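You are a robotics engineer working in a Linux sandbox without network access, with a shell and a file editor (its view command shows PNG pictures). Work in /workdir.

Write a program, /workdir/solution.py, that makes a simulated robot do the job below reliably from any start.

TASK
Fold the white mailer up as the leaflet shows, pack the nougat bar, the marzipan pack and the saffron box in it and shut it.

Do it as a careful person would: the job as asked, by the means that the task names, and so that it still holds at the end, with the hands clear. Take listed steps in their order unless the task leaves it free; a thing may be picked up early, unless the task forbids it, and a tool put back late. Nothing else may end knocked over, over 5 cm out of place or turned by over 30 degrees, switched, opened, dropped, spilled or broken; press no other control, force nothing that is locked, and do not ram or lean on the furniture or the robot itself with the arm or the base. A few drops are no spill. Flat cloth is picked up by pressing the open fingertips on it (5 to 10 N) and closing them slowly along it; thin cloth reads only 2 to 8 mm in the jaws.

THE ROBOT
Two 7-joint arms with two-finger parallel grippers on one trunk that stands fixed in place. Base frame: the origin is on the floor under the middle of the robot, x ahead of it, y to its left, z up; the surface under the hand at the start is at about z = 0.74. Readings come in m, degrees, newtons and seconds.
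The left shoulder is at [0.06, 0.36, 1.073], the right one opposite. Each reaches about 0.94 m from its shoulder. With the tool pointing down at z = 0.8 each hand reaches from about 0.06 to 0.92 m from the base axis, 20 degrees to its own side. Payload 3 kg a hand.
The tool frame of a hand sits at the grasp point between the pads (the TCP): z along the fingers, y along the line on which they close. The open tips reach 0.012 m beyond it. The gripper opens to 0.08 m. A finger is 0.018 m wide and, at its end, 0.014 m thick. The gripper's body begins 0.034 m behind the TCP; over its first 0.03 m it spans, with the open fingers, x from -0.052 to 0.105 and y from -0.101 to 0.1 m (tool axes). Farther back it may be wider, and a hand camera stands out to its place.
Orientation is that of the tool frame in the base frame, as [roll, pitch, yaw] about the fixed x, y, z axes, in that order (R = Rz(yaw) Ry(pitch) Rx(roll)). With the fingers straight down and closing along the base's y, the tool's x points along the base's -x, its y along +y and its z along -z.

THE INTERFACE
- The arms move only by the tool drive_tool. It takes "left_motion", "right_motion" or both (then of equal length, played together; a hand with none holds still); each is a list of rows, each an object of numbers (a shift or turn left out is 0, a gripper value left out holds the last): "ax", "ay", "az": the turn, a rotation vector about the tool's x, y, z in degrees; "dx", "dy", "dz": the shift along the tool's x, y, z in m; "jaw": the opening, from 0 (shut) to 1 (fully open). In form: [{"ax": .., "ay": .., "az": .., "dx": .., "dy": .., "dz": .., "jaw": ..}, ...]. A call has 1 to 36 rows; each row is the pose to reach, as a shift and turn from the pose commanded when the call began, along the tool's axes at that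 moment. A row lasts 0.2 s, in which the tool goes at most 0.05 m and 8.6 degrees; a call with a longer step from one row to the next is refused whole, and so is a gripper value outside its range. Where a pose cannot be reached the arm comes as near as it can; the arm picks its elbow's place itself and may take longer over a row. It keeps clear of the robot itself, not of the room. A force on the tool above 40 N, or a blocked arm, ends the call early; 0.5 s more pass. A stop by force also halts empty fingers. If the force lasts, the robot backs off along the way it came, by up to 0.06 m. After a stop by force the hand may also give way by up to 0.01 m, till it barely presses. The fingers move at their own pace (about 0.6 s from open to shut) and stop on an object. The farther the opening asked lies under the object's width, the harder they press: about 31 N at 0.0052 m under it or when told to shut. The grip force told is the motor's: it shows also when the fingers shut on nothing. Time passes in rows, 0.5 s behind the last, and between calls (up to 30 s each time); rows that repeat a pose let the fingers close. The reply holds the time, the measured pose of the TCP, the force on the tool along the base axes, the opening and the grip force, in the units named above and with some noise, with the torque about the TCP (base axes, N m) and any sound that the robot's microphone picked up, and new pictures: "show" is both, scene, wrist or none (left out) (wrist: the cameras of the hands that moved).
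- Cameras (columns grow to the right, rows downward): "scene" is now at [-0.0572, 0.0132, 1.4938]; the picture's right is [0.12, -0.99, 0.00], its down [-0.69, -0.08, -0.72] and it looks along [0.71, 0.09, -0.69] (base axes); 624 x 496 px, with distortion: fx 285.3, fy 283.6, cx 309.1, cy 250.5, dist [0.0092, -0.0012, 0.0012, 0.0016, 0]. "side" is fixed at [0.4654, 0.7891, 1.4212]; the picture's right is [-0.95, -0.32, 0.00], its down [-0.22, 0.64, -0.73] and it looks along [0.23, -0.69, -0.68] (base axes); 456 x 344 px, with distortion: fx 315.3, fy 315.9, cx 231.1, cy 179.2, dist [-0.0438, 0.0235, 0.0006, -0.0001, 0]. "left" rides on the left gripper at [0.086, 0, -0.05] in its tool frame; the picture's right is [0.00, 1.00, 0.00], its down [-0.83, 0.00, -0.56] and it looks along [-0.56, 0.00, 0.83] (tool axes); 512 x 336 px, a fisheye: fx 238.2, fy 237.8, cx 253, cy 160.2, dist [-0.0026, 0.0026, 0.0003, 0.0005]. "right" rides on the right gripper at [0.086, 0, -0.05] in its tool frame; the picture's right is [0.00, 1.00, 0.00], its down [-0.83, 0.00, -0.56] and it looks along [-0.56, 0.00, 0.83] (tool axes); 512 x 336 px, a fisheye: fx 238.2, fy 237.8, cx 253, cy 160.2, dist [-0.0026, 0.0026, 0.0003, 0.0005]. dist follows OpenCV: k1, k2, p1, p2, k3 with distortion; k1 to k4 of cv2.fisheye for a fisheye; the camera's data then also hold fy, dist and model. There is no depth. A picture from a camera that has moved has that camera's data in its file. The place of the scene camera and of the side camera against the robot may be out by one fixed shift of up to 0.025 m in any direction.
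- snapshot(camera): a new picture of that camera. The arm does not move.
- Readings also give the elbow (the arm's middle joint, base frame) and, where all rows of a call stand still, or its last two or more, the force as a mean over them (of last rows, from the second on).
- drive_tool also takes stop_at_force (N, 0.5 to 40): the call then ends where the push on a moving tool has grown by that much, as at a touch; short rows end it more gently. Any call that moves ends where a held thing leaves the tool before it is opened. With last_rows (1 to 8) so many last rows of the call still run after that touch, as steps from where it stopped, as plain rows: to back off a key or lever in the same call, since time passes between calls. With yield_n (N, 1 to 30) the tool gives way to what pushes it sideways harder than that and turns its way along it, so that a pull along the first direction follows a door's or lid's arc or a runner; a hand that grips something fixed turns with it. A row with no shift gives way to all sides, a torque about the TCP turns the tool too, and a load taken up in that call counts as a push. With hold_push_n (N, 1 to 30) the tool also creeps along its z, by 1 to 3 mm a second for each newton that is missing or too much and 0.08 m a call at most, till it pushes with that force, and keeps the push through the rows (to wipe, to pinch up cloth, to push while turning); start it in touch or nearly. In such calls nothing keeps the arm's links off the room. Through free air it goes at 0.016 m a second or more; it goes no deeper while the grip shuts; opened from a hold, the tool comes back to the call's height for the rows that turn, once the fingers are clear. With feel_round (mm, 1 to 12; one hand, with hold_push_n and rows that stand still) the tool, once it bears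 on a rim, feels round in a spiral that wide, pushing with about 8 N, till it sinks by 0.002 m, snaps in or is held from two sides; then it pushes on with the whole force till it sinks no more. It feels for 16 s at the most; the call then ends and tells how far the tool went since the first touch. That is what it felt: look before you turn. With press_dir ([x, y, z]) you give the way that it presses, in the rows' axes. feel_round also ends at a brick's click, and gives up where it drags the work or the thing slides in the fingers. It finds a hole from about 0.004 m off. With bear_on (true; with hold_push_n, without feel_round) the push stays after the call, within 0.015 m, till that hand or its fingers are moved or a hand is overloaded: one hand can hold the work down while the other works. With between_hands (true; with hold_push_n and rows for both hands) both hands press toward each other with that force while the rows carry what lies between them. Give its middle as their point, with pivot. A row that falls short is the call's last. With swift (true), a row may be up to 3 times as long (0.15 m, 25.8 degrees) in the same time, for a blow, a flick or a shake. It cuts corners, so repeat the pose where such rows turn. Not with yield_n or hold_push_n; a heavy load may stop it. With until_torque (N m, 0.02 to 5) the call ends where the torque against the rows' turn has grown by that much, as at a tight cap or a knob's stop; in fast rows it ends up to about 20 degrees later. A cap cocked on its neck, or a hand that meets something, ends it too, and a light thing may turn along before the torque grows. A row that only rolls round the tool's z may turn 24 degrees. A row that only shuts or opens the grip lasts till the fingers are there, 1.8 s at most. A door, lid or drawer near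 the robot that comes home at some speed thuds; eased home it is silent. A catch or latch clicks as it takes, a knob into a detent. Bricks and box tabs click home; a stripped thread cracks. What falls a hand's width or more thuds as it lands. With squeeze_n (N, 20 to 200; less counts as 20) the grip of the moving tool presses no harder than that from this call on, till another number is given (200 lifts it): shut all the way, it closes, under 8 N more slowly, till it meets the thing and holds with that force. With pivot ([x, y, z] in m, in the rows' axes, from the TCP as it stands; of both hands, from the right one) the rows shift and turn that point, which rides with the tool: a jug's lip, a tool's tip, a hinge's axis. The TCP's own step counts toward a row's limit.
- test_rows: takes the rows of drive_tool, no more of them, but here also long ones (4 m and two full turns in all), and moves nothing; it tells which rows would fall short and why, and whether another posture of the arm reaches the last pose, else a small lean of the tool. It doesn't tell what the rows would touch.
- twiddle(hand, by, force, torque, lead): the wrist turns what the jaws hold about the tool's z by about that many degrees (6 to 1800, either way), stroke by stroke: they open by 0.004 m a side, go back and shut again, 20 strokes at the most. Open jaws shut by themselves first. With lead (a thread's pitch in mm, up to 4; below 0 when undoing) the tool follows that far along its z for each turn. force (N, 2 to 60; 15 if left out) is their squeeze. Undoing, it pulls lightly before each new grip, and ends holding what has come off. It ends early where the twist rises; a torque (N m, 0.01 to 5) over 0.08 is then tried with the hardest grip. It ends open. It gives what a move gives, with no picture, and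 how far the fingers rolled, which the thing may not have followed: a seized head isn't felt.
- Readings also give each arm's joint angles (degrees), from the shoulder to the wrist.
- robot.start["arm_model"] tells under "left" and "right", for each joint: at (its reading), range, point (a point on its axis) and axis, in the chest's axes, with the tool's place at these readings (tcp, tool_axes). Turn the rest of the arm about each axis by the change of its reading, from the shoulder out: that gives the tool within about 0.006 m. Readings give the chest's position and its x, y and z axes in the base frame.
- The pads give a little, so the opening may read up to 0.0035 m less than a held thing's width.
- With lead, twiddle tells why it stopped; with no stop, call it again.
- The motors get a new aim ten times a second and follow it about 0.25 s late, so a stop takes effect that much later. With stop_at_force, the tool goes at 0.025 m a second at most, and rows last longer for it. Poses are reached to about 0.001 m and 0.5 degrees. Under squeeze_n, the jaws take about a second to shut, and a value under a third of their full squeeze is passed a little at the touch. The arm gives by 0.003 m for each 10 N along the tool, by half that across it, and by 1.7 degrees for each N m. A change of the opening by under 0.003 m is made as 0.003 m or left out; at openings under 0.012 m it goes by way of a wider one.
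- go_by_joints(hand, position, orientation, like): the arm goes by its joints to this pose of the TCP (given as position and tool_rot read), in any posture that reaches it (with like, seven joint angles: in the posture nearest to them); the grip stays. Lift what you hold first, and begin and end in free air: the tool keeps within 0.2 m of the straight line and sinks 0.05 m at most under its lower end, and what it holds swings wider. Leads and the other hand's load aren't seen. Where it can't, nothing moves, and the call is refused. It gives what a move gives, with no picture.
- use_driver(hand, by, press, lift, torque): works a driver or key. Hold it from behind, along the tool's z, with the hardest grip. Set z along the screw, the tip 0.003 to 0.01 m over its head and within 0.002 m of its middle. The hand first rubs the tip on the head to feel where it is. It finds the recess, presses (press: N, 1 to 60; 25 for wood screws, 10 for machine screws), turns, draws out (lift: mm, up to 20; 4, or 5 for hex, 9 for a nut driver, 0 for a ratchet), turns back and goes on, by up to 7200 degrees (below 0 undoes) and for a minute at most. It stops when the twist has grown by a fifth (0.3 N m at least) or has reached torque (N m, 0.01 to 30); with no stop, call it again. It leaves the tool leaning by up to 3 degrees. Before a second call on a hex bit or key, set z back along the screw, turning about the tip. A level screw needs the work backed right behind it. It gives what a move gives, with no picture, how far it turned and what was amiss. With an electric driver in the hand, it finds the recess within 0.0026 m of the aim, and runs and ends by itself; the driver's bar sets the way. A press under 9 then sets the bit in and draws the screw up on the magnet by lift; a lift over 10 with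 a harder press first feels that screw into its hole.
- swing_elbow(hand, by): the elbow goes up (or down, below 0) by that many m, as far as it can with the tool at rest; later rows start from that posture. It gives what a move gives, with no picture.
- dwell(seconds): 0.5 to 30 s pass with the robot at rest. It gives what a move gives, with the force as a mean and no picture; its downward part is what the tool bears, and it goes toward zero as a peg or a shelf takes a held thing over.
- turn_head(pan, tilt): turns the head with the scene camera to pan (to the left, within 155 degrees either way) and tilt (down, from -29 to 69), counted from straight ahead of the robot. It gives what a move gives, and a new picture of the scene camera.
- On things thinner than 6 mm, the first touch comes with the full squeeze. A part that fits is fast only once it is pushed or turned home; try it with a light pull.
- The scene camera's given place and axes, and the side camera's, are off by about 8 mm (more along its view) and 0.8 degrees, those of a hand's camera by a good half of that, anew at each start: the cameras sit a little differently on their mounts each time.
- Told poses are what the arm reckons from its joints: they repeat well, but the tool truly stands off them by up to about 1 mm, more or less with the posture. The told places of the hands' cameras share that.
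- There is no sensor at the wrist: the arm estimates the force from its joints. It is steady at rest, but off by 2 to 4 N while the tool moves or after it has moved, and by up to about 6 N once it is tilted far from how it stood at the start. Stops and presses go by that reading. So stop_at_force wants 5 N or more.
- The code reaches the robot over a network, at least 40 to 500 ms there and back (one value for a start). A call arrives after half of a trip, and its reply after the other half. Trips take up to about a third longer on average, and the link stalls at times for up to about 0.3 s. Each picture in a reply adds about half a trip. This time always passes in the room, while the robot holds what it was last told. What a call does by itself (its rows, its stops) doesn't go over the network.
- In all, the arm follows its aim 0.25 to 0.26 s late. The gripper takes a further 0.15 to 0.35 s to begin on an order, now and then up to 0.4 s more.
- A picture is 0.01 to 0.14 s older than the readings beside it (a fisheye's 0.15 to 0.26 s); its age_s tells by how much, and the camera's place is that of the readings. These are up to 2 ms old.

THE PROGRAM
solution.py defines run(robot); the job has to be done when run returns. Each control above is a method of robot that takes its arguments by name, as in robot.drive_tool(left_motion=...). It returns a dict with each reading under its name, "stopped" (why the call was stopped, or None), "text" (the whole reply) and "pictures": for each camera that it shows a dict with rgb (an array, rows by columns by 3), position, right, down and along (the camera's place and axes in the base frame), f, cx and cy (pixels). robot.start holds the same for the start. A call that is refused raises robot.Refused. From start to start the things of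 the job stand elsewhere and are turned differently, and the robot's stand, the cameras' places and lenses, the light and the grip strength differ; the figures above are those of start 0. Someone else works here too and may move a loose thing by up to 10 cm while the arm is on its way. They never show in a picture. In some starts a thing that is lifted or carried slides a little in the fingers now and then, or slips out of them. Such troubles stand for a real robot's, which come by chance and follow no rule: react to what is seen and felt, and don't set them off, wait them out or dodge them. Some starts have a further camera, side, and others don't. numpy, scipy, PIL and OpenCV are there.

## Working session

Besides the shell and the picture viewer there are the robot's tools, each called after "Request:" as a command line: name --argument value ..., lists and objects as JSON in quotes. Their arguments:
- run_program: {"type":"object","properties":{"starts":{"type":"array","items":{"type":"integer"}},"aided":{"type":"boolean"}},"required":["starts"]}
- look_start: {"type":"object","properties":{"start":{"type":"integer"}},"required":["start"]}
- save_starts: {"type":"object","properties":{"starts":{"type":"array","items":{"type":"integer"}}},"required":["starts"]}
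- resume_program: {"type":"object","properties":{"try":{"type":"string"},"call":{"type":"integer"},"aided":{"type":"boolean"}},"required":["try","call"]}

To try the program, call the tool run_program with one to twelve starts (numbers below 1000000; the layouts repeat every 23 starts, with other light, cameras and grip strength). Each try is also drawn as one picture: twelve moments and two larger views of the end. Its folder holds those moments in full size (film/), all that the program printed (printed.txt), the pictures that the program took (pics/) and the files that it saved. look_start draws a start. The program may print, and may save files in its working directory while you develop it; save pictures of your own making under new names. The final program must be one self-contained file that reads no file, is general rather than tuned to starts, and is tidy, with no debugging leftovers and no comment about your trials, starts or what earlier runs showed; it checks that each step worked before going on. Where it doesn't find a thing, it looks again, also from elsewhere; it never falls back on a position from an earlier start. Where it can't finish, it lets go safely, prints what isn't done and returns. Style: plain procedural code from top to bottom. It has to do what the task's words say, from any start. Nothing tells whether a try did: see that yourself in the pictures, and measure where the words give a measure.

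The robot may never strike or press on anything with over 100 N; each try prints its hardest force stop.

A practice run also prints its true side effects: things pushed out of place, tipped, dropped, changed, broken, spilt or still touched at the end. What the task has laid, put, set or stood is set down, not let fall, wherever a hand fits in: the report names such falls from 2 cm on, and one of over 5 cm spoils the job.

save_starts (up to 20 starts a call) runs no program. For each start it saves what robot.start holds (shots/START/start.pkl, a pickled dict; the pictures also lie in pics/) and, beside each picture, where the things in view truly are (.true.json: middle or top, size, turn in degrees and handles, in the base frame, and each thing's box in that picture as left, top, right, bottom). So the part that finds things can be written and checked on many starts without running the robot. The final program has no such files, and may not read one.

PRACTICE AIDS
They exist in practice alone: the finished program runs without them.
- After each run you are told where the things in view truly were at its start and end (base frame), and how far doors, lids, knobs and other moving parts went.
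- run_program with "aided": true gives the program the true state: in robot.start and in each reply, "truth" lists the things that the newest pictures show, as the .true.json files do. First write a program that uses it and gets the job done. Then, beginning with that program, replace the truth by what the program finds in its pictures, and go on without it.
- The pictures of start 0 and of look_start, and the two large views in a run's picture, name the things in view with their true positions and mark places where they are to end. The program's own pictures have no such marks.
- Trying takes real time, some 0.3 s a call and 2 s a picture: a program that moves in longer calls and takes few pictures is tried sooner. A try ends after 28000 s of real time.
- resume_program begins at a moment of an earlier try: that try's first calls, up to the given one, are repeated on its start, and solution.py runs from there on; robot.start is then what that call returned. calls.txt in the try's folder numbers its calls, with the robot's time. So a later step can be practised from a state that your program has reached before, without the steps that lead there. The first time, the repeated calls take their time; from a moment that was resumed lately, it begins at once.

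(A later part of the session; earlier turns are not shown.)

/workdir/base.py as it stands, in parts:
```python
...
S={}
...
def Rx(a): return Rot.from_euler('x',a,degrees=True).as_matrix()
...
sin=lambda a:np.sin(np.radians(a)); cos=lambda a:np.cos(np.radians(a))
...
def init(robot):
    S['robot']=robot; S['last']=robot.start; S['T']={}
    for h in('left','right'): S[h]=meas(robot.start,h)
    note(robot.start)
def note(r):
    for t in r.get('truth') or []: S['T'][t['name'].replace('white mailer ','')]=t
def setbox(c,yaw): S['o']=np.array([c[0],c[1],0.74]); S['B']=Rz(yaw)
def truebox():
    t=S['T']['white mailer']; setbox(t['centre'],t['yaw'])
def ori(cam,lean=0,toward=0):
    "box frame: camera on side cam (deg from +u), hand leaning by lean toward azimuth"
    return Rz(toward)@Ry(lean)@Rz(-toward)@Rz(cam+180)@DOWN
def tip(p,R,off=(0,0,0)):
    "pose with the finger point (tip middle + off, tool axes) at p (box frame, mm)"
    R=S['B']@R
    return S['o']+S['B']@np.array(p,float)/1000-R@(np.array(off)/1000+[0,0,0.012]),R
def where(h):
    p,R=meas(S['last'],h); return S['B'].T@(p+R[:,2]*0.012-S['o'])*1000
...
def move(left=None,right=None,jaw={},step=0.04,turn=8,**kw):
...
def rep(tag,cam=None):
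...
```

Request:
run_program --starts '[2]' --aided true

```text
start 2: the program crashed; ended at 20 s after 10 calls; force stops 1, the hardest at 144 N; side effects: parcel is still touched; picture: runs/010_start2/film.png
truly, at the start (base frame, m): white mailer middle [0.589, 0.194, 0.741], turned -89.0 degrees; nougat bar middle [0.673, -0.262, 0.754], turned -85.0 degrees; white mailer inside top [0.593, 0.194, 0.743], turned -89.0 degrees; marzipan pack middle [0.588, -0.269, 0.755], turned -85.0 degrees; saffron box middle [0.503, -0.277, 0.754], turned -85.0 degrees; goods tray middle [0.588, -0.269, 0.746], turned -85.0 degrees; white mailer front wall middle [0.5, 0.192, 0.741], turned to 0.0 degrees (shut 90.0, open 0.0); white mailer right outer wall middle [0.592, 0.062, 0.741], turned to -0.0 degrees (shut 90.0, open 0.0); white mailer right front ear middle [0.503, 0.072, 0.741], turned to -0.0 degrees (shut 90.0, open 0.0); white mailer back wall middle [0.68, 0.196, 0.741], turned to -0.0 degrees (shut 90.0, open 0.0); white mailer right wall top middle [0.593, 0.026, 0.741], turned to 0.0 degrees (shut 90.0, open 0.0); white mailer right back ear middle [0.681, 0.076, 0.741], turned to 0.0 degrees (shut 90.0, open 0.0); white mailer left outer wall middle [0.587, 0.326, 0.741], turned to -0.0 degrees (shut 90.0, open 0.0); white mailer left front ear middle [0.498, 0.313, 0.741], turned to -0.0 degrees (shut 90.0, open 0.0); white mailer right inner wall middle [0.594, -0.011, 0.741], turned to 0.0 degrees (shut 90.0, open 0.0); white mailer left back ear middle [0.676, 0.316, 0.741], turned to 0.0 degrees (shut 90.0, open 0.0)
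truly, at the end (base frame, m): white mailer middle [0.512, 0.192, 0.741], turned -88.0 degrees; nougat bar middle [0.673, -0.262, 0.754], turned -85.0 degrees; white mailer inside top [0.516, 0.192, 0.743], turned -88.0 degrees; marzipan pack middle [0.588, -0.269, 0.755], turned -85.0 degrees; saffron box middle [0.503, -0.277, 0.754], turned -85.0 degrees; white mailer left outer wall middle [0.507, 0.324, 0.742], turned to 0.0 degrees (shut 90.0, open 0.0); white mailer left back ear middle [0.596, 0.315, 0.742], turned to 0.0 degrees (shut 90.0, open 0.0); white mailer front wall middle [0.422, 0.189, 0.742], turned to 0.0 degrees (shut 90.0, open 0.0); white mailer right front ear middle [0.428, 0.069, 0.742], turned to 0.0 degrees (shut 90.0, open 0.0); white mailer back wall middle [0.602, 0.196, 0.742], turned to -0.0 degrees (shut 90.0, open 0.0); white mailer left wall top middle [0.506, 0.361, 0.742], turned to 0.0 degrees (shut 90.0, open 0.0); white mailer left front ear middle [0.419, 0.309, 0.742], turned to 0.0 degrees (shut 90.0, open 0.0); white mailer left inner wall middle [0.505, 0.397, 0.742], turned to 0.0 degrees (shut 90.0, open 0.0); white mailer left lid wing middle [0.686, 0.311, 0.742], turned to 0.0 degrees (shut 90.0, open 0.0); white mailer lid middle [0.69, 0.199, 0.741], turned to 0.0 degrees (shut 90.0, open 0.0); white mailer right outer wall middle [0.517, 0.06, 0.742], turned to 0.0 degrees (shut 90.0, open 0.0)
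truly, parts that move: white mailer front wall turns from 90 (shut) to 0 (open) degrees: 0 at the start, 0 to 0 on the way, 0 at the end; white mailer right outer wall turns from 90 (shut) to 0 (open) degrees: -0 at the start, -0 to -0 on the way, 0 at the end; white mailer right front ear turns from 90 (shut) to 0 (open) degrees: -0 at the start, -0 to -0 on the way, 0 at the end; white mailer back wall turns from 90 (shut) to 0 (open) degrees: -0 at the start, -0 to -0 on the way, -0 at the end; white mailer right wall top turns from 90 (shut) to 0 (open) degrees: 0 at the start, 0 to 0 on the way, 0 at the end; white mailer right back ear turns from 90 (shut) to 0 (open) degrees: 0 at the start, 0 to 0 on the way, 0 at the end; white mailer left outer wall turns from 90 (shut) to 0 (open) degrees: -0 at the start, -0 to -0 on the way, 0 at the end; white mailer left front ear turns from 90 (shut) to 0 (open) degrees: -0 at the start, -0 to -0 on the way, 0 at the end
pressed t=4 l[-0.4  0.3  3.4] F[-1. -1.  8.] w80 r[ 471.8 -120.6  288.6] F[-1. -1.  0.] w80
dragged t=7 l[  -0.1 -122.1    3.3] F[-2.  4.  8.] w80 r[ 471.8 -120.5  288.5] F[-1. -1.  0.] w80
      (array([  1., -76.,   2.]), -88.0, 0) BW=-0 FW=0 LBE=0 LFE=0 LIW=0 LOW=0 LWT=0 RBE=0 RFE=0 ROW=0 RWT=0
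up t=8 l[  -0.8 -124.8   80. ] F[ 0.  1. -2.] w80 r[ 471.8 -120.3  288.4] F[ 1. -0. -0.] w80
      (array([  1., -77.,   2.]), -88.0, 0) BW=-0 FW=0 LBE=0 LFE=0 LIW=0 LOW=0 LWT=0 RBE=0 RFE=0 ROW=0 RWT=0
hold t=14 l[-70.2  30.5   6.8] F[ 1. -3. 18.] w0 r[470.5 -52.  288.7] F[0. 1. 0.] w80
   ! ['stops so far: 1, the hardest at 144 N'] stopped in row 28 (right hand): the force on the tool passed its limit
Traceback (most recent call last):
  File "solution.py", line 85, in run
    move(right=[tip([250,-160,200],ori(0)),tip([60,-160,100],RR),tip([60,-140,-15],RR)],jaw={'right':0}); rep('r')
    ~~~~^^^^^^^^^^^^^^^^^^^^^^^^^^^^^^^^^^^^^^^^^^^^^^^^^^^^^^^^^^^^^^^^^^^^^^^^^^^^^^^^^^^^^^^^^^^^^^^^
  File "solution.py", line 54, in move
    if not r['stopped'] or 'stop_at_force' not in kw: raise RuntimeError('stopped')
                                                      ^^^^^^^^^^^^^^^^^^^^^^^^^^^^^
RuntimeError: stopped
```

```bash
cd /workdir; cat > t.py <<'E'
def box():
    q=S['robot'].snapshot(camera='left'); note(q); t=S['T']['white mailer']
    return S['B'].T@(np.array(t['centre'])-S['o'])*1000,t['yaw']
def run(robot):
    init(robot); truebox()
    move(left=tip([0,0,30],ori(-90)),jaw={'left':1})
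    sg=1
    for name,R,z,d,st,jaw in (('z2',ori(-90),2,(0,1),0.01,1),('z0',ori(-90),0,(0,-1),0.003,1),('z-4',ori(-90),-4,(0,1),0.01,1),('u',ori(-90),0,(1,0),0.01,1),
        ('lean20',ori(-90,20,90),3,(0,-1),0.01,1),('lean20',ori(-90,20,90),3,(0,1),0.01,1),('shut',ori(-90),0,(0,-1),0.01,0),('leanpad',ori(-90,10,180),0,(-1,0),0.01,1)):
        b,_=box(); p=np.array([b[0],b[1]+40,0])
        if name=='leanpad': z+=7; p[0]+=40
        move(left=tip(p+[0,0,25],R),jaw={'left':jaw}); move(left=tip(p+[0,0,z],R),step=0.004)
        f0=S['B'].T@S['last']['left_ft_force']; w0=where('left')
        q=p+np.r_[np.array(d)*40,0]
        move(left=tip(q+[0,0,z],R),step=st)
        f1=S['B'].T@S['last']['left_ft_force']; w1=where('left'); b1,y=box()
        print(name,'hand',np.round(w1-w0,1),'box',np.round(b1-b),y,'F',np.round(f0),np.round(f1),'z',w0[2].round(1))
        move(left=tip(q+[0,0,25],R))
E
cat base.py t.py > solution.py
```

```text
(no output)
```

Request:
run_program --starts '[2]' --aided true

```text
start 2: the program crashed; ended at 19 s after 17 calls; force stops 1, the hardest at 40 N; side effects: parcel is still touched; picture: runs/011_start2/film.png
truly, at the start (base frame, m): white mailer middle [0.589, 0.194, 0.741], turned -89.0 degrees; nougat bar middle [0.673, -0.262, 0.754], turned -85.0 degrees; white mailer inside top [0.593, 0.194, 0.743], turned -89.0 degrees; marzipan pack middle [0.588, -0.269, 0.755], turned -85.0 degrees; saffron box middle [0.503, -0.277, 0.754], turned -85.0 degrees; goods tray middle [0.588, -0.269, 0.746], turned -85.0 degrees; white mailer front wall middle [0.5, 0.192, 0.741], turned to 0.0 degrees (shut 90.0, open 0.0); white mailer right outer wall middle [0.592, 0.062, 0.741], turned to -0.0 degrees (shut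 90.0, open 0.0); white mailer right front ear middle [0.503, 0.072, 0.741], turned to -0.0 degrees (shut 90.0, open 0.0); white mailer back wall middle [0.68, 0.196, 0.741], turned to -0.0 degrees (shut 90.0, open 0.0); white mailer right wall top middle [0.593, 0.026, 0.741], turned to 0.0 degrees (shut 90.0, open 0.0); white mailer right back ear middle [0.681, 0.076, 0.741], turned to 0.0 degrees (shut 90.0, open 0.0); white mailer left outer wall middle [0.587, 0.326, 0.741], turned to -0.0 degrees (shut 90.0, open 0.0); white mailer left front ear middle [0.498, 0.313, 0.741], turned to -0.0 degrees (shut 90.0, open 0.0); white mailer right inner wall middle [0.594, -0.011, 0.741], turned to 0.0 degrees (shut 90.0, open 0.0); white mailer left back ear middle [0.676, 0.316, 0.741], turned to 0.0 degrees (shut 90.0, open 0.0)
truly, at the end (base frame, m): white mailer middle [0.587, 0.193, 0.741], turned -89.0 degrees; nougat bar middle [0.673, -0.262, 0.754], turned -85.0 degrees; white mailer inside top [0.591, 0.193, 0.743], turned -89.0 degrees; marzipan pack middle [0.588, -0.269, 0.755], turned -85.0 degrees; saffron box middle [0.503, -0.277, 0.754], turned -85.0 degrees; white mailer back wall middle [0.677, 0.194, 0.742], turned to 0.0 degrees (shut 90.0, open 0.0); white mailer right back ear middle [0.677, 0.074, 0.742], turned to 0.0 degrees (shut 90.0, open 0.0); white mailer left back ear middle [0.674, 0.314, 0.742], turned to 0.0 degrees (shut 90.0, open 0.0); white mailer front wall middle [0.497, 0.192, 0.742], turned to 0.0 degrees (shut 90.0, open 0.0); white mailer lid middle [0.765, 0.195, 0.742], turned to -0.0 degrees (shut 90.0, open 0.0); white mailer right outer wall middle [0.589, 0.061, 0.742], turned to 0.0 degrees (shut 90.0, open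 0.0); white mailer left outer wall middle [0.585, 0.325, 0.742], turned to 0.0 degrees (shut 90.0, open 0.0); white mailer right wall top middle [0.589, 0.024, 0.742], turned to -0.0 degrees (shut 90.0, open 0.0); white mailer left wall top middle [0.584, 0.362, 0.742], turned to 0.0 degrees (shut 90.0, open 0.0); white mailer right lid wing middle [0.767, 0.084, 0.742], turned to 0.0 degrees (shut 90.0, open 0.0); white mailer left lid wing middle [0.764, 0.307, 0.742], turned to 0.0 degrees (shut 90.0, open 0.0)
truly, parts that move: white mailer front wall turns from 90 (shut) to 0 (open) degrees: 0 at the start, 0 to 0 on the way, 0 at the end; white mailer right outer wall turns from 90 (shut) to 0 (open) degrees: -0 at the start, -0 to -0 on the way, 0 at the end; white mailer right front ear turns from 90 (shut) to 0 (open) degrees: -0 at the start, -0 to -0 on the way, 0 at the end; white mailer back wall turns from 90 (shut) to 0 (open) degrees: -0 at the start, -0 to -0 on the way, 0 at the end; white mailer right wall top turns from 90 (shut) to 0 (open) degrees: 0 at the start, 0 to 0 on the way, -0 at the end; white mailer right back ear turns from 90 (shut) to 0 (open) degrees: 0 at the start, 0 to 0 on the way, 0 at the end; white mailer left outer wall turns from 90 (shut) to 0 (open) degrees: -0 at the start, -0 to -0 on the way, 0 at the end; white mailer left front ear turns from 90 (shut) to 0 (open) degrees: -0 at the start, -0 to -0 on the way, 0 at the end
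z2 hand [ 0.5 39.5 -0.2] box [-1. 15.  1.] -89.0 F [1. 1. 5.] [-2. -2.  4.] z 3.8
z0 hand [  0.9 -38.4  -0.4] box [  2. -28.  -1.] -89.0 F [-2. -2.  8.] [0. 5. 7.] z 3.6
   off left 0.0075
   ! ['stops so far: 1, the hardest at 40 N'] stopped in row 3 (left hand): the force on the tool passed its limit a
Traceback (most recent call last):
  File "solution.py", line 87, in run
    move(left=tip(q+[0,0,z],R),step=st)
    ~~~~^^^^^^^^^^^^^^^^^^^^^^^^^^^^^^^
  File "solution.py", line 54, in move
    if not r['stopped'] or 'stop_at_force' not in kw: raise RuntimeError('stopped')
                                                      ^^^^^^^^^^^^^^^^^^^^^^^^^^^^^
RuntimeError: stopped
```

```bash
cd /workdir; cat > t.py <<'E'
def box():
    q=S['robot'].snapshot(camera='left'); note(q); t=S['T']['white mailer']
    return S['B'].T@(np.array(t['centre'])-S['o'])*1000,t['yaw']
def run(robot):
    init(robot); truebox()
    move(left=tip([0,0,30],ori(-90)),jaw={'left':1})
    for name,R,z,d,st,jaw in (('z-1.5',ori(-90),-1.5,(0,1),0.01,1),('z-1.5',ori(-90),-1.5,(0,-1),0.01,1),('u',ori(-90),0,(1,0),0.01,1),('u',ori(-90),0,(-1,0),0.01,1),
        ('lean20',ori(-90,20,90),3,(0,1),0.01,1),('lean20',ori(-90,20,90),3,(0,-1),0.01,1),('shut',ori(-90),0,(0,-1),0.01,0),('shut',ori(-90),0,(0,1),0.01,0),
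        ('leanpad',ori(-90,10,180),0,(-1,0),0.01,1),('leanpad',ori(-90,10,180),0,(1,0),0.01,1)):
        b,_=box(); p=np.array([b[0],b[1]+40,0])
        if name=='leanpad': z+=9.5; p[0]+=40
        move(left=tip(p+[0,0,25],R),jaw={'left':jaw}); move(left=tip(p+[0,0,z],R),step=0.004)
        f0=S['B'].T@S['last']['left_ft_force']; w0=where('left')
        q=p+np.r_[np.array(d)*40,0]
        move(left=tip(q+[0,0,z],R),step=st)
        f1=S['B'].T@S['last']['left_ft_force']; w1=where('left'); b1,y=box()
        print(name,'hand',np.round(w1-w0,1),'box',np.round(b1-b),y,'F',np.round(f0),np.round(f1),'z',w0[2].round(1))
        move(left=tip(q+[0,0,25],R))
E
cat base.py t.py > solution.py
```

```text
(no output)
```

Request:
run_program --starts '[2]' --aided true

```text
start 2: the program crashed; ended at 45 s after 47 calls; force stops 1, the hardest at 40 N; side effects: parcel back is still touched; picture: runs/012_start2/film.png
truly, at the start (base frame, m): white mailer middle [0.589, 0.194, 0.741], turned -89.0 degrees; nougat bar middle [0.673, -0.262, 0.754], turned -85.0 degrees; white mailer inside top [0.593, 0.194, 0.743], turned -89.0 degrees; marzipan pack middle [0.588, -0.269, 0.755], turned -85.0 degrees; saffron box middle [0.503, -0.277, 0.754], turned -85.0 degrees; goods tray middle [0.588, -0.269, 0.746], turned -85.0 degrees; white mailer front wall middle [0.5, 0.192, 0.741], turned to 0.0 degrees (shut 90.0, open 0.0); white mailer right outer wall middle [0.592, 0.062, 0.741], turned to -0.0 degrees (shut 90.0, open 0.0); white mailer right front ear middle [0.503, 0.072, 0.741], turned to -0.0 degrees (shut 90.0, open 0.0); white mailer back wall middle [0.68, 0.196, 0.741], turned to -0.0 degrees (shut 90.0, open 0.0); white mailer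 right wall top middle [0.593, 0.026, 0.741], turned to 0.0 degrees (shut 90.0, open 0.0); white mailer right back ear middle [0.681, 0.076, 0.741], turned to 0.0 degrees (shut 90.0, open 0.0); white mailer left outer wall middle [0.587, 0.326, 0.741], turned to -0.0 degrees (shut 90.0, open 0.0); white mailer left front ear middle [0.498, 0.313, 0.741], turned to -0.0 degrees (shut 90.0, open 0.0); white mailer right inner wall middle [0.594, -0.011, 0.741], turned to 0.0 degrees (shut 90.0, open 0.0); white mailer left back ear middle [0.676, 0.316, 0.741], turned to 0.0 degrees (shut 90.0, open 0.0)
truly, at the end (base frame, m): white mailer middle [0.58, 0.192, 0.742], turned -87.0 degrees; nougat bar middle [0.673, -0.262, 0.754], turned -85.0 degrees; white mailer inside top [0.584, 0.192, 0.743], turned -87.0 degrees; marzipan pack middle [0.588, -0.269, 0.755], turned -85.0 degrees; saffron box middle [0.503, -0.277, 0.754], turned -85.0 degrees; white mailer back wall middle [0.67, 0.196, 0.741], turned to -0.0 degrees (shut 90.0, open 0.0); white mailer right back ear middle [0.675, 0.076, 0.742], turned to 0.0 degrees (shut 90.0, open 0.0); white mailer lid middle [0.759, 0.201, 0.742], turned to 0.0 degrees (shut 90.0, open 0.0); white mailer left back ear middle [0.662, 0.316, 0.742], turned to 0.0 degrees (shut 90.0, open 0.0); white mailer right outer wall middle [0.587, 0.06, 0.742], turned to 0.0 degrees (shut 90.0, open 0.0); white mailer left outer wall middle [0.573, 0.323, 0.742], turned to 0.0 degrees (shut 90.0, open 0.0); white mailer front wall middle [0.491, 0.187, 0.742], turned to 0.0 degrees (shut 90.0, open 0.0); white mailer right lid wing middle [0.765, 0.089, 0.742], turned to 0.0 degrees (shut 90.0, open 0.0); white mailer left lid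 wing middle [0.753, 0.313, 0.742], turned to 0.0 degrees (shut 90.0, open 0.0); white mailer right wall top middle [0.589, 0.023, 0.742], turned to -0.0 degrees (shut 90.0, open 0.0); white mailer left wall top middle [0.571, 0.36, 0.742], turned to 0.0 degrees (shut 90.0, open 0.0)
truly, parts that move: white mailer front wall turns from 90 (shut) to 0 (open) degrees: 0 at the start, 0 to 0 on the way, 0 at the end; white mailer right outer wall turns from 90 (shut) to 0 (open) degrees: -0 at the start, -0 to -0 on the way, 0 at the end; white mailer right front ear turns from 90 (shut) to 0 (open) degrees: -0 at the start, -0 to -0 on the way, 0 at the end; white mailer back wall turns from 90 (shut) to 0 (open) degrees: -0 at the start, -0 to -0 on the way, -0 at the end; white mailer right wall top turns from 90 (shut) to 0 (open) degrees: 0 at the start, 0 to 0 on the way, -0 at the end; white mailer right back ear turns from 90 (shut) to 0 (open) degrees: 0 at the start, 0 to 0 on the way, 0 at the end; white mailer left outer wall turns from 90 (shut) to 0 (open) degrees: -0 at the start, -0 to -0 on the way, 0 at the end; white mailer left front ear turns from 90 (shut) to 0 (open) degrees: -0 at the start, -0 to -0 on the way, 0 at the end
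z-1.5 hand [-0.4 39.   0.2] box [ 0. 25.  1.] -88.0 F [ 0. -3. 12.] [ 1. -8. 12.] z 3.3
z-1.5 hand [  0.2 -37.4   0. ] box [  1. -25.  -1.] -88.0 F [-0. -5. 11.] [-1.  3.  9.] z 3.4
u hand [39.8  0.2  0.3] box [18.  1. -1.] -88.0 F [-1. -0.  8.] [-5.  2.  8.] z 3.3
u hand [-39.8  -0.4   0.2] box [-19.   0.   1.] -88.0 F [-1. -3.  6.] [ 3. -1.  6.] z 3.3
lean20 hand [ 0.1 39.5 -0.5] box [ 1. 26.  0.] -87.0 F [-1. -1.  7.] [-0. -7.  9.] z 6.5
lean20 hand [  0.2 -39.    0.2] box [  1. -21.  -1.] -87.0 F [-3. -1.  6.] [-3.  4.  5.] z 6.3
shut hand [ -0.2 -39.3   0. ] box [  0. -31.  -1.] -87.0 F [-3. -3.  9.] [-1.  2.  4.] z 3.4
   ! ['stops so far: 1, the hardest at 40 N'] stopped in row 5 (left hand): the force on the tool passed its limit a
Traceback (most recent call last):
  File "solution.py", line 87, in run
    move(left=tip(q+[0,0,z],R),step=st)
    ~~~~^^^^^^^^^^^^^^^^^^^^^^^^^^^^^^^
  File "solution.py", line 54, in move
    if not r['stopped'] or 'stop_at_force' not in kw: raise RuntimeError('stopped')
                                                      ^^^^^^^^^^^^^^^^^^^^^^^^^^^^^
RuntimeError: stopped
```

```bash
cd /workdir; cat > t.py <<'E'
def run(robot):
    init(robot); truebox()
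    RL=ori(-90)
    move(left=tip([0,312,40],RL),jaw={'left':1})
    move(left=tip([0,312,10],RL)); move(left=tip([0,312,1],RL),step=0.003); rep('pressed')
    move(left=tip([0,303-135,1],RL),step=0.01); rep('pushed','left')
    move(left=tip([0,303-130,80],RL)); move(left=tip([0,-50,120],RL));rep('up','left scene'); truebox()
    assert S['o'][0]<0.46
    RL=ori(180,25,180)
    move(left=tip([-70,30,80],RL),jaw={'left':0})
    move(left=tip([-70,30,15],RL))
    move(left=tip([-70,30,1],RL),step=0.004); rep('hold')
    RR=ori(90,40,-90)
    move(right=[tip([250,-160,200],ori(0)),tip([60,-160,100],RR),tip([60,-150,25],RR)],jaw={'right':0}); rep('r','right')
    r=move(right=tip([60,-150,-15],RR),step=0.005,stop_at_force=10); assert not r['stopped']
    off=(9,0,0)
    def arc(a,r=57): return tip([60,-56.5-r*cos(a)-2*sin(a),1.5+r*sin(a)-2*cos(a)],RR,off)
    move(right=arc(-10),step=0.005); rep('under','right')
    a0=-10
    for a1 in (15,30,60,90,120):
        move(right=[arc(a) for a in np.arange(a0,a1+1,5)]); rep('a%d'%a1,'right')
        a0=max(-10,a1-65)
        move(right=[arc(a) for a in np.arange(a1,a0-1,-5)]); rep('  back%d'%a0,'right')
    robot.dwell(seconds=20); rep('later','right scene')
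E
cat base.py t.py > solution.py
```

```text
(no output)
```

Request:
run_program --starts '[2]' --aided true

```text
start 2: the program crashed; ended at 3 s after 1 calls; force stops 0; side effects: none; picture: runs/013_start2/film.png
truly, at the start (base frame, m): white mailer middle [0.589, 0.194, 0.741], turned -89.0 degrees; nougat bar middle [0.673, -0.262, 0.754], turned -85.0 degrees; white mailer inside top [0.593, 0.194, 0.743], turned -89.0 degrees; marzipan pack middle [0.588, -0.269, 0.755], turned -85.0 degrees; saffron box middle [0.503, -0.277, 0.754], turned -85.0 degrees; goods tray middle [0.588, -0.269, 0.746], turned -85.0 degrees; white mailer front wall middle [0.5, 0.192, 0.741], turned to 0.0 degrees (shut 90.0, open 0.0); white mailer right outer wall middle [0.592, 0.062, 0.741], turned to -0.0 degrees (shut 90.0, open 0.0); white mailer right front ear middle [0.503, 0.072, 0.741], turned to -0.0 degrees (shut 90.0, open 0.0); white mailer back wall middle [0.68, 0.196, 0.741], turned to -0.0 degrees (shut 90.0, open 0.0); white mailer right wall top middle [0.593, 0.026, 0.741], turned to 0.0 degrees (shut 90.0, open 0.0); white mailer right back ear middle [0.681, 0.076, 0.741], turned to 0.0 degrees (shut 90.0, open 0.0); white mailer left outer wall middle [0.587, 0.326, 0.741], turned to -0.0 degrees (shut 90.0, open 0.0); white mailer left front ear middle [0.498, 0.313, 0.741], turned to -0.0 degrees (shut 90.0, open 0.0); white mailer right inner wall middle [0.594, -0.011, 0.741], turned to 0.0 degrees (shut 90.0, open 0.0); white mailer left back ear middle [0.676, 0.316, 0.741], turned to 0.0 degrees (shut 90.0, open 0.0)
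truly, at the end (base frame, m): white mailer middle [0.589, 0.194, 0.741], turned -89.0 degrees; nougat bar middle [0.673, -0.262, 0.754], turned -85.0 degrees; white mailer inside top [0.593, 0.194, 0.743], turned -89.0 degrees; marzipan pack middle [0.588, -0.269, 0.755], turned -85.0 degrees; saffron box middle [0.503, -0.277, 0.754], turned -85.0 degrees; white mailer tuck flap middle [0.853, 0.2, 0.741], turned to -0.0 degrees (shut 90.0, open 0.0); white mailer lid middle [0.768, 0.198, 0.741], turned to -0.0 degrees (shut 90.0, open 0.0); mailer leaflet middle [1.005, 0.161, 0.873], turned -83.0 degrees; white mailer right lid wing middle [0.77, 0.086, 0.741], turned to 0.0 degrees (shut 90.0, open 0.0); white mailer left lid wing middle [0.765, 0.31, 0.741], turned to 0.0 degrees (shut 90.0, open 0.0); white mailer back wall middle [0.68, 0.196, 0.741], turned to -0.0 degrees (shut 90.0, open 0.0); white mailer right back ear middle [0.681, 0.076, 0.741], turned to 0.0 degrees (shut 90.0, open 0.0); white mailer left back ear middle [0.676, 0.316, 0.741], turned to 0.0 degrees (shut 90.0, open 0.0); white mailer right outer wall middle [0.592, 0.062, 0.741], turned to -0.0 degrees (shut 90.0, open 0.0); white mailer left outer wall middle [0.587, 0.326, 0.741], turned to -0.0 degrees (shut 90.0, open 0.0); goods tray middle [0.588, -0.269, 0.746], turned -85.0 degrees
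truly, parts that move: white mailer front wall turns from 90 (shut) to 0 (open) degrees: 0 at the start, 0 to 0 on the way, 0 at the end; white mailer right outer wall turns from 90 (shut) to 0 (open) degrees: -0 at the start, -0 to -0 on the way, -0 at the end; white mailer right front ear turns from 90 (shut) to 0 (open) degrees: -0 at the start, -0 to -0 on the way, -0 at the end; white mailer back wall turns from 90 (shut) to 0 (open) degrees: -0 at the start, -0 to -0 on the way, -0 at the end; white mailer right wall top turns from 90 (shut) to 0 (open) degrees: 0 at the start, 0 to 0 on the way, 0 at the end; white mailer right back ear turns from 90 (shut) to 0 (open) degrees: 0 at the start, 0 to 0 on the way, 0 at the end; white mailer left outer wall turns from 90 (shut) to 0 (open) degrees: -0 at the start, -0 to -0 on the way, -0 at the end; white mailer left front ear turns from 90 (shut) to 0 (open) degrees: -0 at the start, -0 to -0 on the way, -0 at the end
   ! ['left hand out of reach, approached as far as the arm can: row 10 (row 10: the arm is stretched; short by 0.028 m and 0.0 degrees)'] 
Traceback (most recent call last):
  File "solution.py", line 76, in run
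    move(left=tip([0,312,40],RL),jaw={'left':1})
    ~~~~^^^^^^^^^^^^^^^^^^^^^^^^^^^^^^^^^^^^^^^^
  File "solution.py", line 54, in move
    if not r['stopped'] or 'stop_at_force' not in kw: raise RuntimeError('stopped')
                                                      ^^^^^^^^^^^^^^^^^^^^^^^^^^^^^
RuntimeError: stopped
```

```bash
cd /workdir; python3 - <<'E'
s=open('t.py').read()
a=s.index("    RL=ori(-90)\n"); b=s.index("    assert S['o']")
s=s[:a]+'''    RL=ori(-90)
    def both(v,z,**k): return move(left=tip([-200,v,z],RL),right=tip([200,v,z],RL),jaw={'left':0,'right':0},**k)
    both(70,100); both(70,10); both(70,0.8,step=0.003); rep('down')
    both(62-135,0.8,step=0.01); rep('pushed','left')
    both(62-130,120); rep('up','left scene'); truebox()
'''+s[b:]
open('t.py','w').write(s)
E
cat base.py t.py > solution.py
```

```text
(no output)
```

Request:
run_program --starts '[2]' --aided true

```text
start 2: the program ran to its end; ended at 78 s after 39 calls; force stops 0; side effects: parcel is still touched; picture: runs/014_start2/film.png
truly, at the start (base frame, m): white mailer middle [0.589, 0.194, 0.741], turned -89.0 degrees; nougat bar middle [0.673, -0.262, 0.754], turned -85.0 degrees; white mailer inside top [0.593, 0.194, 0.743], turned -89.0 degrees; marzipan pack middle [0.588, -0.269, 0.755], turned -85.0 degrees; saffron box middle [0.503, -0.277, 0.754], turned -85.0 degrees; goods tray middle [0.588, -0.269, 0.746], turned -85.0 degrees; white mailer front wall middle [0.5, 0.192, 0.741], turned to 0.0 degrees (shut 90.0, open 0.0); white mailer right outer wall middle [0.592, 0.062, 0.741], turned to -0.0 degrees (shut 90.0, open 0.0); white mailer right front ear middle [0.503, 0.072, 0.741], turned to -0.0 degrees (shut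 90.0, open 0.0); white mailer back wall middle [0.68, 0.196, 0.741], turned to -0.0 degrees (shut 90.0, open 0.0); white mailer right wall top middle [0.593, 0.026, 0.741], turned to 0.0 degrees (shut 90.0, open 0.0); white mailer right back ear middle [0.681, 0.076, 0.741], turned to 0.0 degrees (shut 90.0, open 0.0); white mailer left outer wall middle [0.587, 0.326, 0.741], turned to -0.0 degrees (shut 90.0, open 0.0); white mailer left front ear middle [0.498, 0.313, 0.741], turned to -0.0 degrees (shut 90.0, open 0.0); white mailer right inner wall middle [0.594, -0.011, 0.741], turned to 0.0 degrees (shut 90.0, open 0.0); white mailer left back ear middle [0.676, 0.316, 0.741], turned to 0.0 degrees (shut 90.0, open 0.0)
truly, at the end (base frame, m): white mailer middle [0.462, 0.191, 0.741], turned -85.0 degrees; nougat bar middle [0.673, -0.262, 0.754], turned -85.0 degrees; white mailer inside top [0.466, 0.191, 0.743], turned -85.0 degrees; marzipan pack middle [0.588, -0.269, 0.755], turned -85.0 degrees; saffron box middle [0.503, -0.277, 0.754], turned -85.0 degrees; white mailer left outer wall middle [0.45, 0.322, 0.742], turned to 0.6 degrees (shut 90.0, open 0.0); white mailer front wall middle [0.375, 0.182, 0.753], turned to 20.0 degrees (shut 90.0, open 0.0); white mailer left back ear middle [0.54, 0.318, 0.742], turned to 1.4 degrees (shut 90.0, open 0.0); white mailer right front ear middle [0.387, 0.063, 0.753], turned to 0.0 degrees (shut 90.0, open 0.0); white mailer back wall middle [0.552, 0.199, 0.741], turned to 0.0 degrees (shut 90.0, open 0.0); white mailer left wall top middle [0.447, 0.359, 0.742], turned to -0.0 degrees (shut 90.0, open 0.0); white mailer left front ear middle [0.365, 0.302, 0.753], turned to 0.0 degrees (shut 90.0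, open 0.0); white mailer left inner wall middle [0.444, 0.395, 0.743], turned to 0.0 degrees (shut 90.0, open 0.0); white mailer right outer wall middle [0.475, 0.059, 0.742], turned to 0.0 degrees (shut 90.0, open 0.0); white mailer left lid wing middle [0.63, 0.318, 0.742], turned to 1.4 degrees (shut 90.0, open 0.0); white mailer lid middle [0.64, 0.207, 0.741], turned to -0.0 degrees (shut 90.0, open 0.0)
truly, parts that move: white mailer front wall turns from 90 (shut) to 0 (open) degrees: 0 at the start, 0 to 46.4 on the way, 20 at the end; white mailer right outer wall turns from 90 (shut) to 0 (open) degrees: -0 at the start, -0 to -0 on the way, 0 at the end; white mailer right front ear turns from 90 (shut) to 0 (open) degrees: -0 at the start, -0 to -0 on the way, 0 at the end; white mailer back wall turns from 90 (shut) to 0 (open) degrees: -0 at the start, -0 to 1.8 on the way, 0 at the end; white mailer right wall top turns from 90 (shut) to 0 (open) degrees: 0 at the start, 0 to 0 on the way, -0 at the end; white mailer right back ear turns from 90 (shut) to 0 (open) degrees: 0 at the start, 0 to 0 on the way, 0 at the end; white mailer left outer wall turns from 90 (shut) to 0 (open) degrees: -0 at the start, -0 to 2.4 on the way, 0.6 at the end; white mailer left front ear turns from 90 (shut) to 0 (open) degrees: -0 at the start, -0 to -0 on the way, 0 at the end
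.9] F[ 2. -7. 18.] w0 r[  59.7 -150.4   25.5] F[-2.  0. -0.] w0
      (array([0., 0., 1.]), -89.0, 0) BW=0 FW=0 LBE=0 LFE=0 LIW=0 LLW=0 LOW=0 LWT=-0 L=0 RFE=0 ROW=0
under t=26 l[-70.8  30.8   6.9] F[ 1. -6. 17.] w0 r[  59.6 -120.7  -16.4] F[-1. -1. -2.] w0
      (array([0., 1., 1.]), -89.0, 0) BW=0 FW=1 LBE=0 LFE=0 LIW=0 LLW=0 LOW=0 LWT=-0 L=-0 RFE=0 ROW=0
a15 t=28 l[-70.4  31.6   7.8] F[ 2. -4. 18.] w0 r[  60.2 -120.1    8.2] F[ 0. -1. -4.] w0
      (array([0., 3., 4.]), -88.0, 1) BW=1 FW=13 LBE=1 LFE=0 LIW=0 LLW=1 LOW=1 LWT=-0 L=-0 RFE=0 ROW=0
  back-10 t=29 l[-70.4  31.9   6.8] F[ 2. -3. 16.] w0 r[  59.4 -118.9  -15.6] F[-1.  0.  0.] w0
      (array([1., 4., 1.]), -87.0, 0) BW=0 FW=1 LBE=1 LFE=0 LIW=0 LLW=1 LOW=1 LWT=-0 L=0 RFE=0 ROW=0
a30 t=32 l[-70.4  32.7   8.6] F[ 2. -0. 20.] w0 r[  60.7 -114.9   22.3] F[ 2. -3. -5.] w0
      (array([1., 6., 7.]), -86.0, 3) BW=2 FW=19 LBE=2 LFE=0 LIW=0 LLW=2 LOW=2 LWT=-0 L=0 RFE=0 ROW=0
  back-10 t=34 l[-70.5  32.4   6.9] F[ 1.  2. 15.] w0 r[  59.9 -119.3  -15. ] F[-0. -0. -0.] w0
      (array([1., 6., 1.]), -86.0, 0) BW=0 FW=6 LBE=1 LFE=0 LIW=0 LLW=1 LOW=1 LWT=-0 L=-0 RFE=0 ROW=0
a60 t=38 l[-70.2  33.6   7.3] F[ 2.  4. 16.] w0 r[ 60.4 -95.   44. ] F[ 1. -3. -4.] w0
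      (array([ 2., 10.,  3.]), -84.0, 1) BW=1 FW=46 LBE=1 LFE=0 LIW=0 LLW=1 LOW=1 LWT=-0 L=-0 RFE=0 ROW=0
  back-5 t=41 l[-70.6  33.2   6.8] F[-0.  4. 14.] w0 r[  60.  -120.3  -10.8] F[-1.  1. -2.] w0
      (array([2., 9., 1.]), -85.0, 0) BW=0 FW=20 LBE=1 LFE=0 LIW=0 LLW=1 LOW=1 LWT=-0 L=-0 RFE=0 ROW=0
a90 t=46 l[-70.6  33.1   6.8] F[-0.  3. 14.] w0 r[ 59.8 -66.2  53.1] F[-1. -1. -2.] w0
      (array([2., 9., 1.]), -85.0, 0) BW=0 FW=20 LBE=1 LFE=0 LIW=0 LLW=1 LOW=1 LWT=-0 RFE=0 ROW=0 RWT=-0
  back25 t=49 l[-70.6  33.1   6.8] F[-0.  4. 14.] w0 r[  59.7 -116.6   18.4] F[-1.  1.  1.] w0
      (array([2., 9., 1.]), -85.0, 0) BW=0 FW=20 LBE=1 LFE=0 LIW=0 LLW=1 LOW=1 LWT=-0 L=-0 RFE=0 ROW=0
a120 t=54 l[-70.6  33.1   6.8] F[-0.  3. 15.] w0 r[ 59.6 -36.6  46.6] F[-0.  1. -1.] w0
      (array([2., 9., 1.]), -85.0, 0) BW=0 FW=20 LBE=1 LFE=0 LIW=0 LLW=1 LOW=1 LWT=-0 RFE=0 ROW=0 RWT=-0
  back55 t=57 l[-70.6  33.1   6.8] F[-0.  4. 14.] w0 r[ 60.  -98.   41.8] F[ 0.  0. -1.] w0
      (array([1., 9., 1.]), -85.0, 0) BW=0 FW=20 LBE=1 LFE=0 LIW=0 LLW=1 LOW=1 LWT=-0 L=-0 RFE=0 ROW=0
later t=57 l[-70.6  33.1   6.8] F[-0.  4. 14.] w0 r[ 60.  -98.   41.8] F[ 0.  0. -1.] w0
      (array([1., 8., 1.]), -85.0, 0) BW=0 FW=20 LBE=1 LFE=0 LIW=0 LLW=1 LOW=1 LWT=-0 L=-0 RFE=0 ROW=0
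```

```bash
cd /workdir
sed -n 1,22p runs/014_start2/calls.txt | tr '\n' ';'; head -12 runs/014_start2/printed.txt | cut -c1-150
cat > t.py <<'E'
def run(robot):
    init(robot); setbox((0.454,0.191),-89)
    RL=ori(150,35,150)
    move(left=tip([-10,30,80],RL),jaw={'left':0})
    move(left=tip([-10,30,15],RL))
    move(left=tip([-10,30,2],RL),step=0.004); rep('hold','left')
    RR=ori(0,35,-90)
    RR=ori(90,45,-90)
    move(right=[tip([250,-160,200],ori(0)),tip([20,-160,100],RR),tip([20,-150,25],RR)],jaw={'right':0}); rep('r','right')
    r=move(right=tip([20,-150,-15],RR),step=0.005,stop_at_force=10); assert not r['stopped']
    off=(9,0,0)
    def arc(a,r=52): return tip([20,-56.5-r*cos(a)-2*sin(a),1.5+r*sin(a)-2*cos(a)],RR,off)
    move(right=arc(-12),step=0.005); rep('under','right')
    a0=-12
    for a1 in (30,60,80):
        move(right=[arc(a) for a in np.arange(a0,a1+1,5)]); rep('a%d'%a1,'right')
        a0=max(-10,a1-50)
        move(right=[arc(a) for a in np.arange(a1,a0-1,-5)]); rep('  back%d'%a0,'right')
    move(right=tip([20,-180,60],RR),left=tip([-10,30,120],RL)); move(left=tip([-200,30,200],RL)); rep('free','right'); truebox()
    def pin(a,r=52):
        R=Rx(90-a)@ori(0); return tip([40,-56.5-r*cos(a),1.5+r*sin(a)],R)
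    a=S['T']['front wall']['now']
    move(right=pin(a,110),jaw={'right':0.5}); move(right=pin(a),step=0.01); rep('pre','right')
    move(right=pin(a),jaw={'right':0},squeeze_n=30); rep('pinched','right')
    for a1 in (90,110,130,150):
        move(right=[pin(b) for b in np.linspace(a,a1,int((a1-a)/6)+2)]); rep('a%d'%a1,'right')
        a=a1-40
        move(right=[pin(b) for b in np.linspace(a1,a,8)]); move(right=pin(a),jaw={'right':0.6}); rep(' open%d'%a,'right')
        move(right=pin(a),jaw={'right':0})
E
cat base.py t.py > solution.py
```

```text
1 2.6 s drive_tool;2 3.7 s drive_tool;3 5.1 s drive_tool;4 8.6 s drive_tool;5 8.7 s snapshot;6 9.9 s drive_tool;7 9.9 s snapshot;8 10.0 s snapshot;9 13.0 s drive_tool;10 13.9 s drive_tool;11 15.3 s drive_tool;12 21.3 s drive_tool;13 21.3 s snapshot;14 23.7 s drive_tool;15 25.6 s drive_tool;16 25.7 s snapshot;17 27.5 s drive_tool;18 27.5 s snapshot;19 29.3 s drive_tool;20 29.4 s snapshot;21 31.7 s drive_tool;22 31.8 s snapshot;down t=5 l[-200.7   69.7    0.6] F[0. 1. 1.] w0 r[199.4  69.8   1.3] F[-0.  0. -0.] w0
pushed t=9 l[-200.3  -72.8    1. ] F[-3.  1. -2.] w0 r[200.1 -72.5   1.3] F[ 0.  1. -0.] w0
      (array([  -0., -135.,    2.]), -89.0, 0) LBE=0 LFE=0 LIW=0 LLW=0 LOW=-0 LWT=-0 RBE=0 RIW=0 RLW=0 ROW=-0 RWT=-0
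up t=10 l[-200.2  -67.9  119.3] F[ 0.  1. -2.] w0 r[199.7 -68.5 120.6] F[-0. -0. -1.] w0
      (array([  -0., -135.,    2.]), -89.0, 0) LBE=0 LFE=0 LIW=0 LLW=0 LOW=0 LWT=-0 RBE=0 RIW=0 RLW=0 ROW=-0 RWT=-0
   off left 0.006
hold t=15 l[-70.8  30.6   6.9] F[ 1. -6. 18.] w0 r[200.3  66.6 120.4] F[ 1. -1. -0.] w0
r t=21 l[-70.8  30.6   6.9] F[ 2. -7. 18.] w0 r[  59.7 -150.4   25.5] F[-2.  0. -0.] w0
      (array([0., 0., 1.]), -89.0, 0) BW=0 FW=0 LBE=0 LFE=0 LIW=0 LLW=0 LOW=0 LWT=-0 L=0 RFE=0 ROW=0
under t=26 l[-70.8  30.8   6.9] F[ 1. -6. 17.] w0 r[  59.6 -120.7  -16.4] F[-1. -1. -2.] w0
      (array([0., 1., 1.]), -89.0, 0) BW=0 FW=1 LBE=0 LFE=0 LIW=0 LLW=0 LOW=0 LWT=-0 L=-0 RFE=0 ROW=0
a15 t=28 l[-70.4  31.6   7.8] F[ 2. -4. 18.] w0 r[  60.2 -120.1    8.2] F[ 0. -1. -4.] w0
```

```bash
cd /workdir; python3 - <<'E'
s=open('t.py').read()
s=s.replace("(90,110,130,150)","(90,110,130)")
s=s.replace("        move(right=pin(a),jaw={'right':0})\n","""        if a1<130: move(right=pin(a),jaw={'right':0})
    move(right=pin(90,120),jaw={'right':0.6}); rep('out','right'); truebox()
    RL=ori(90,30,90); RR=ori(0)
    move(left=tip([-60,60,80],RL),jaw={'left':1}); move(left=tip([-60,100,15],RL)); move(left=tip([-60,100,3],RL),step=0.004); rep('hold','left')
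    RR=ori(0,10,-90)
    def arc(a,r=52): return tip([40,-56.5-r*cos(a)-2*sin(a),1.5+r*sin(a)-2*cos(a)],RR,(0,-13,0))
    move(right=tip([40,-120,120],RR),jaw={'right':0}); move(right=arc(50))
    a=50
    for a1 in (130,150,165):
        move(right=[arc(b) for b in np.arange(a,a1+1,5)]); rep('a%d'%a1,'right')
        a=60
        move(right=[arc(b) for b in np.arange(a1,a-1,-5)]); rep(' back','right')
""")
open('t.py','w').write(s)
E
cat base.py t.py > solution.py
```

```text
(no output)
```

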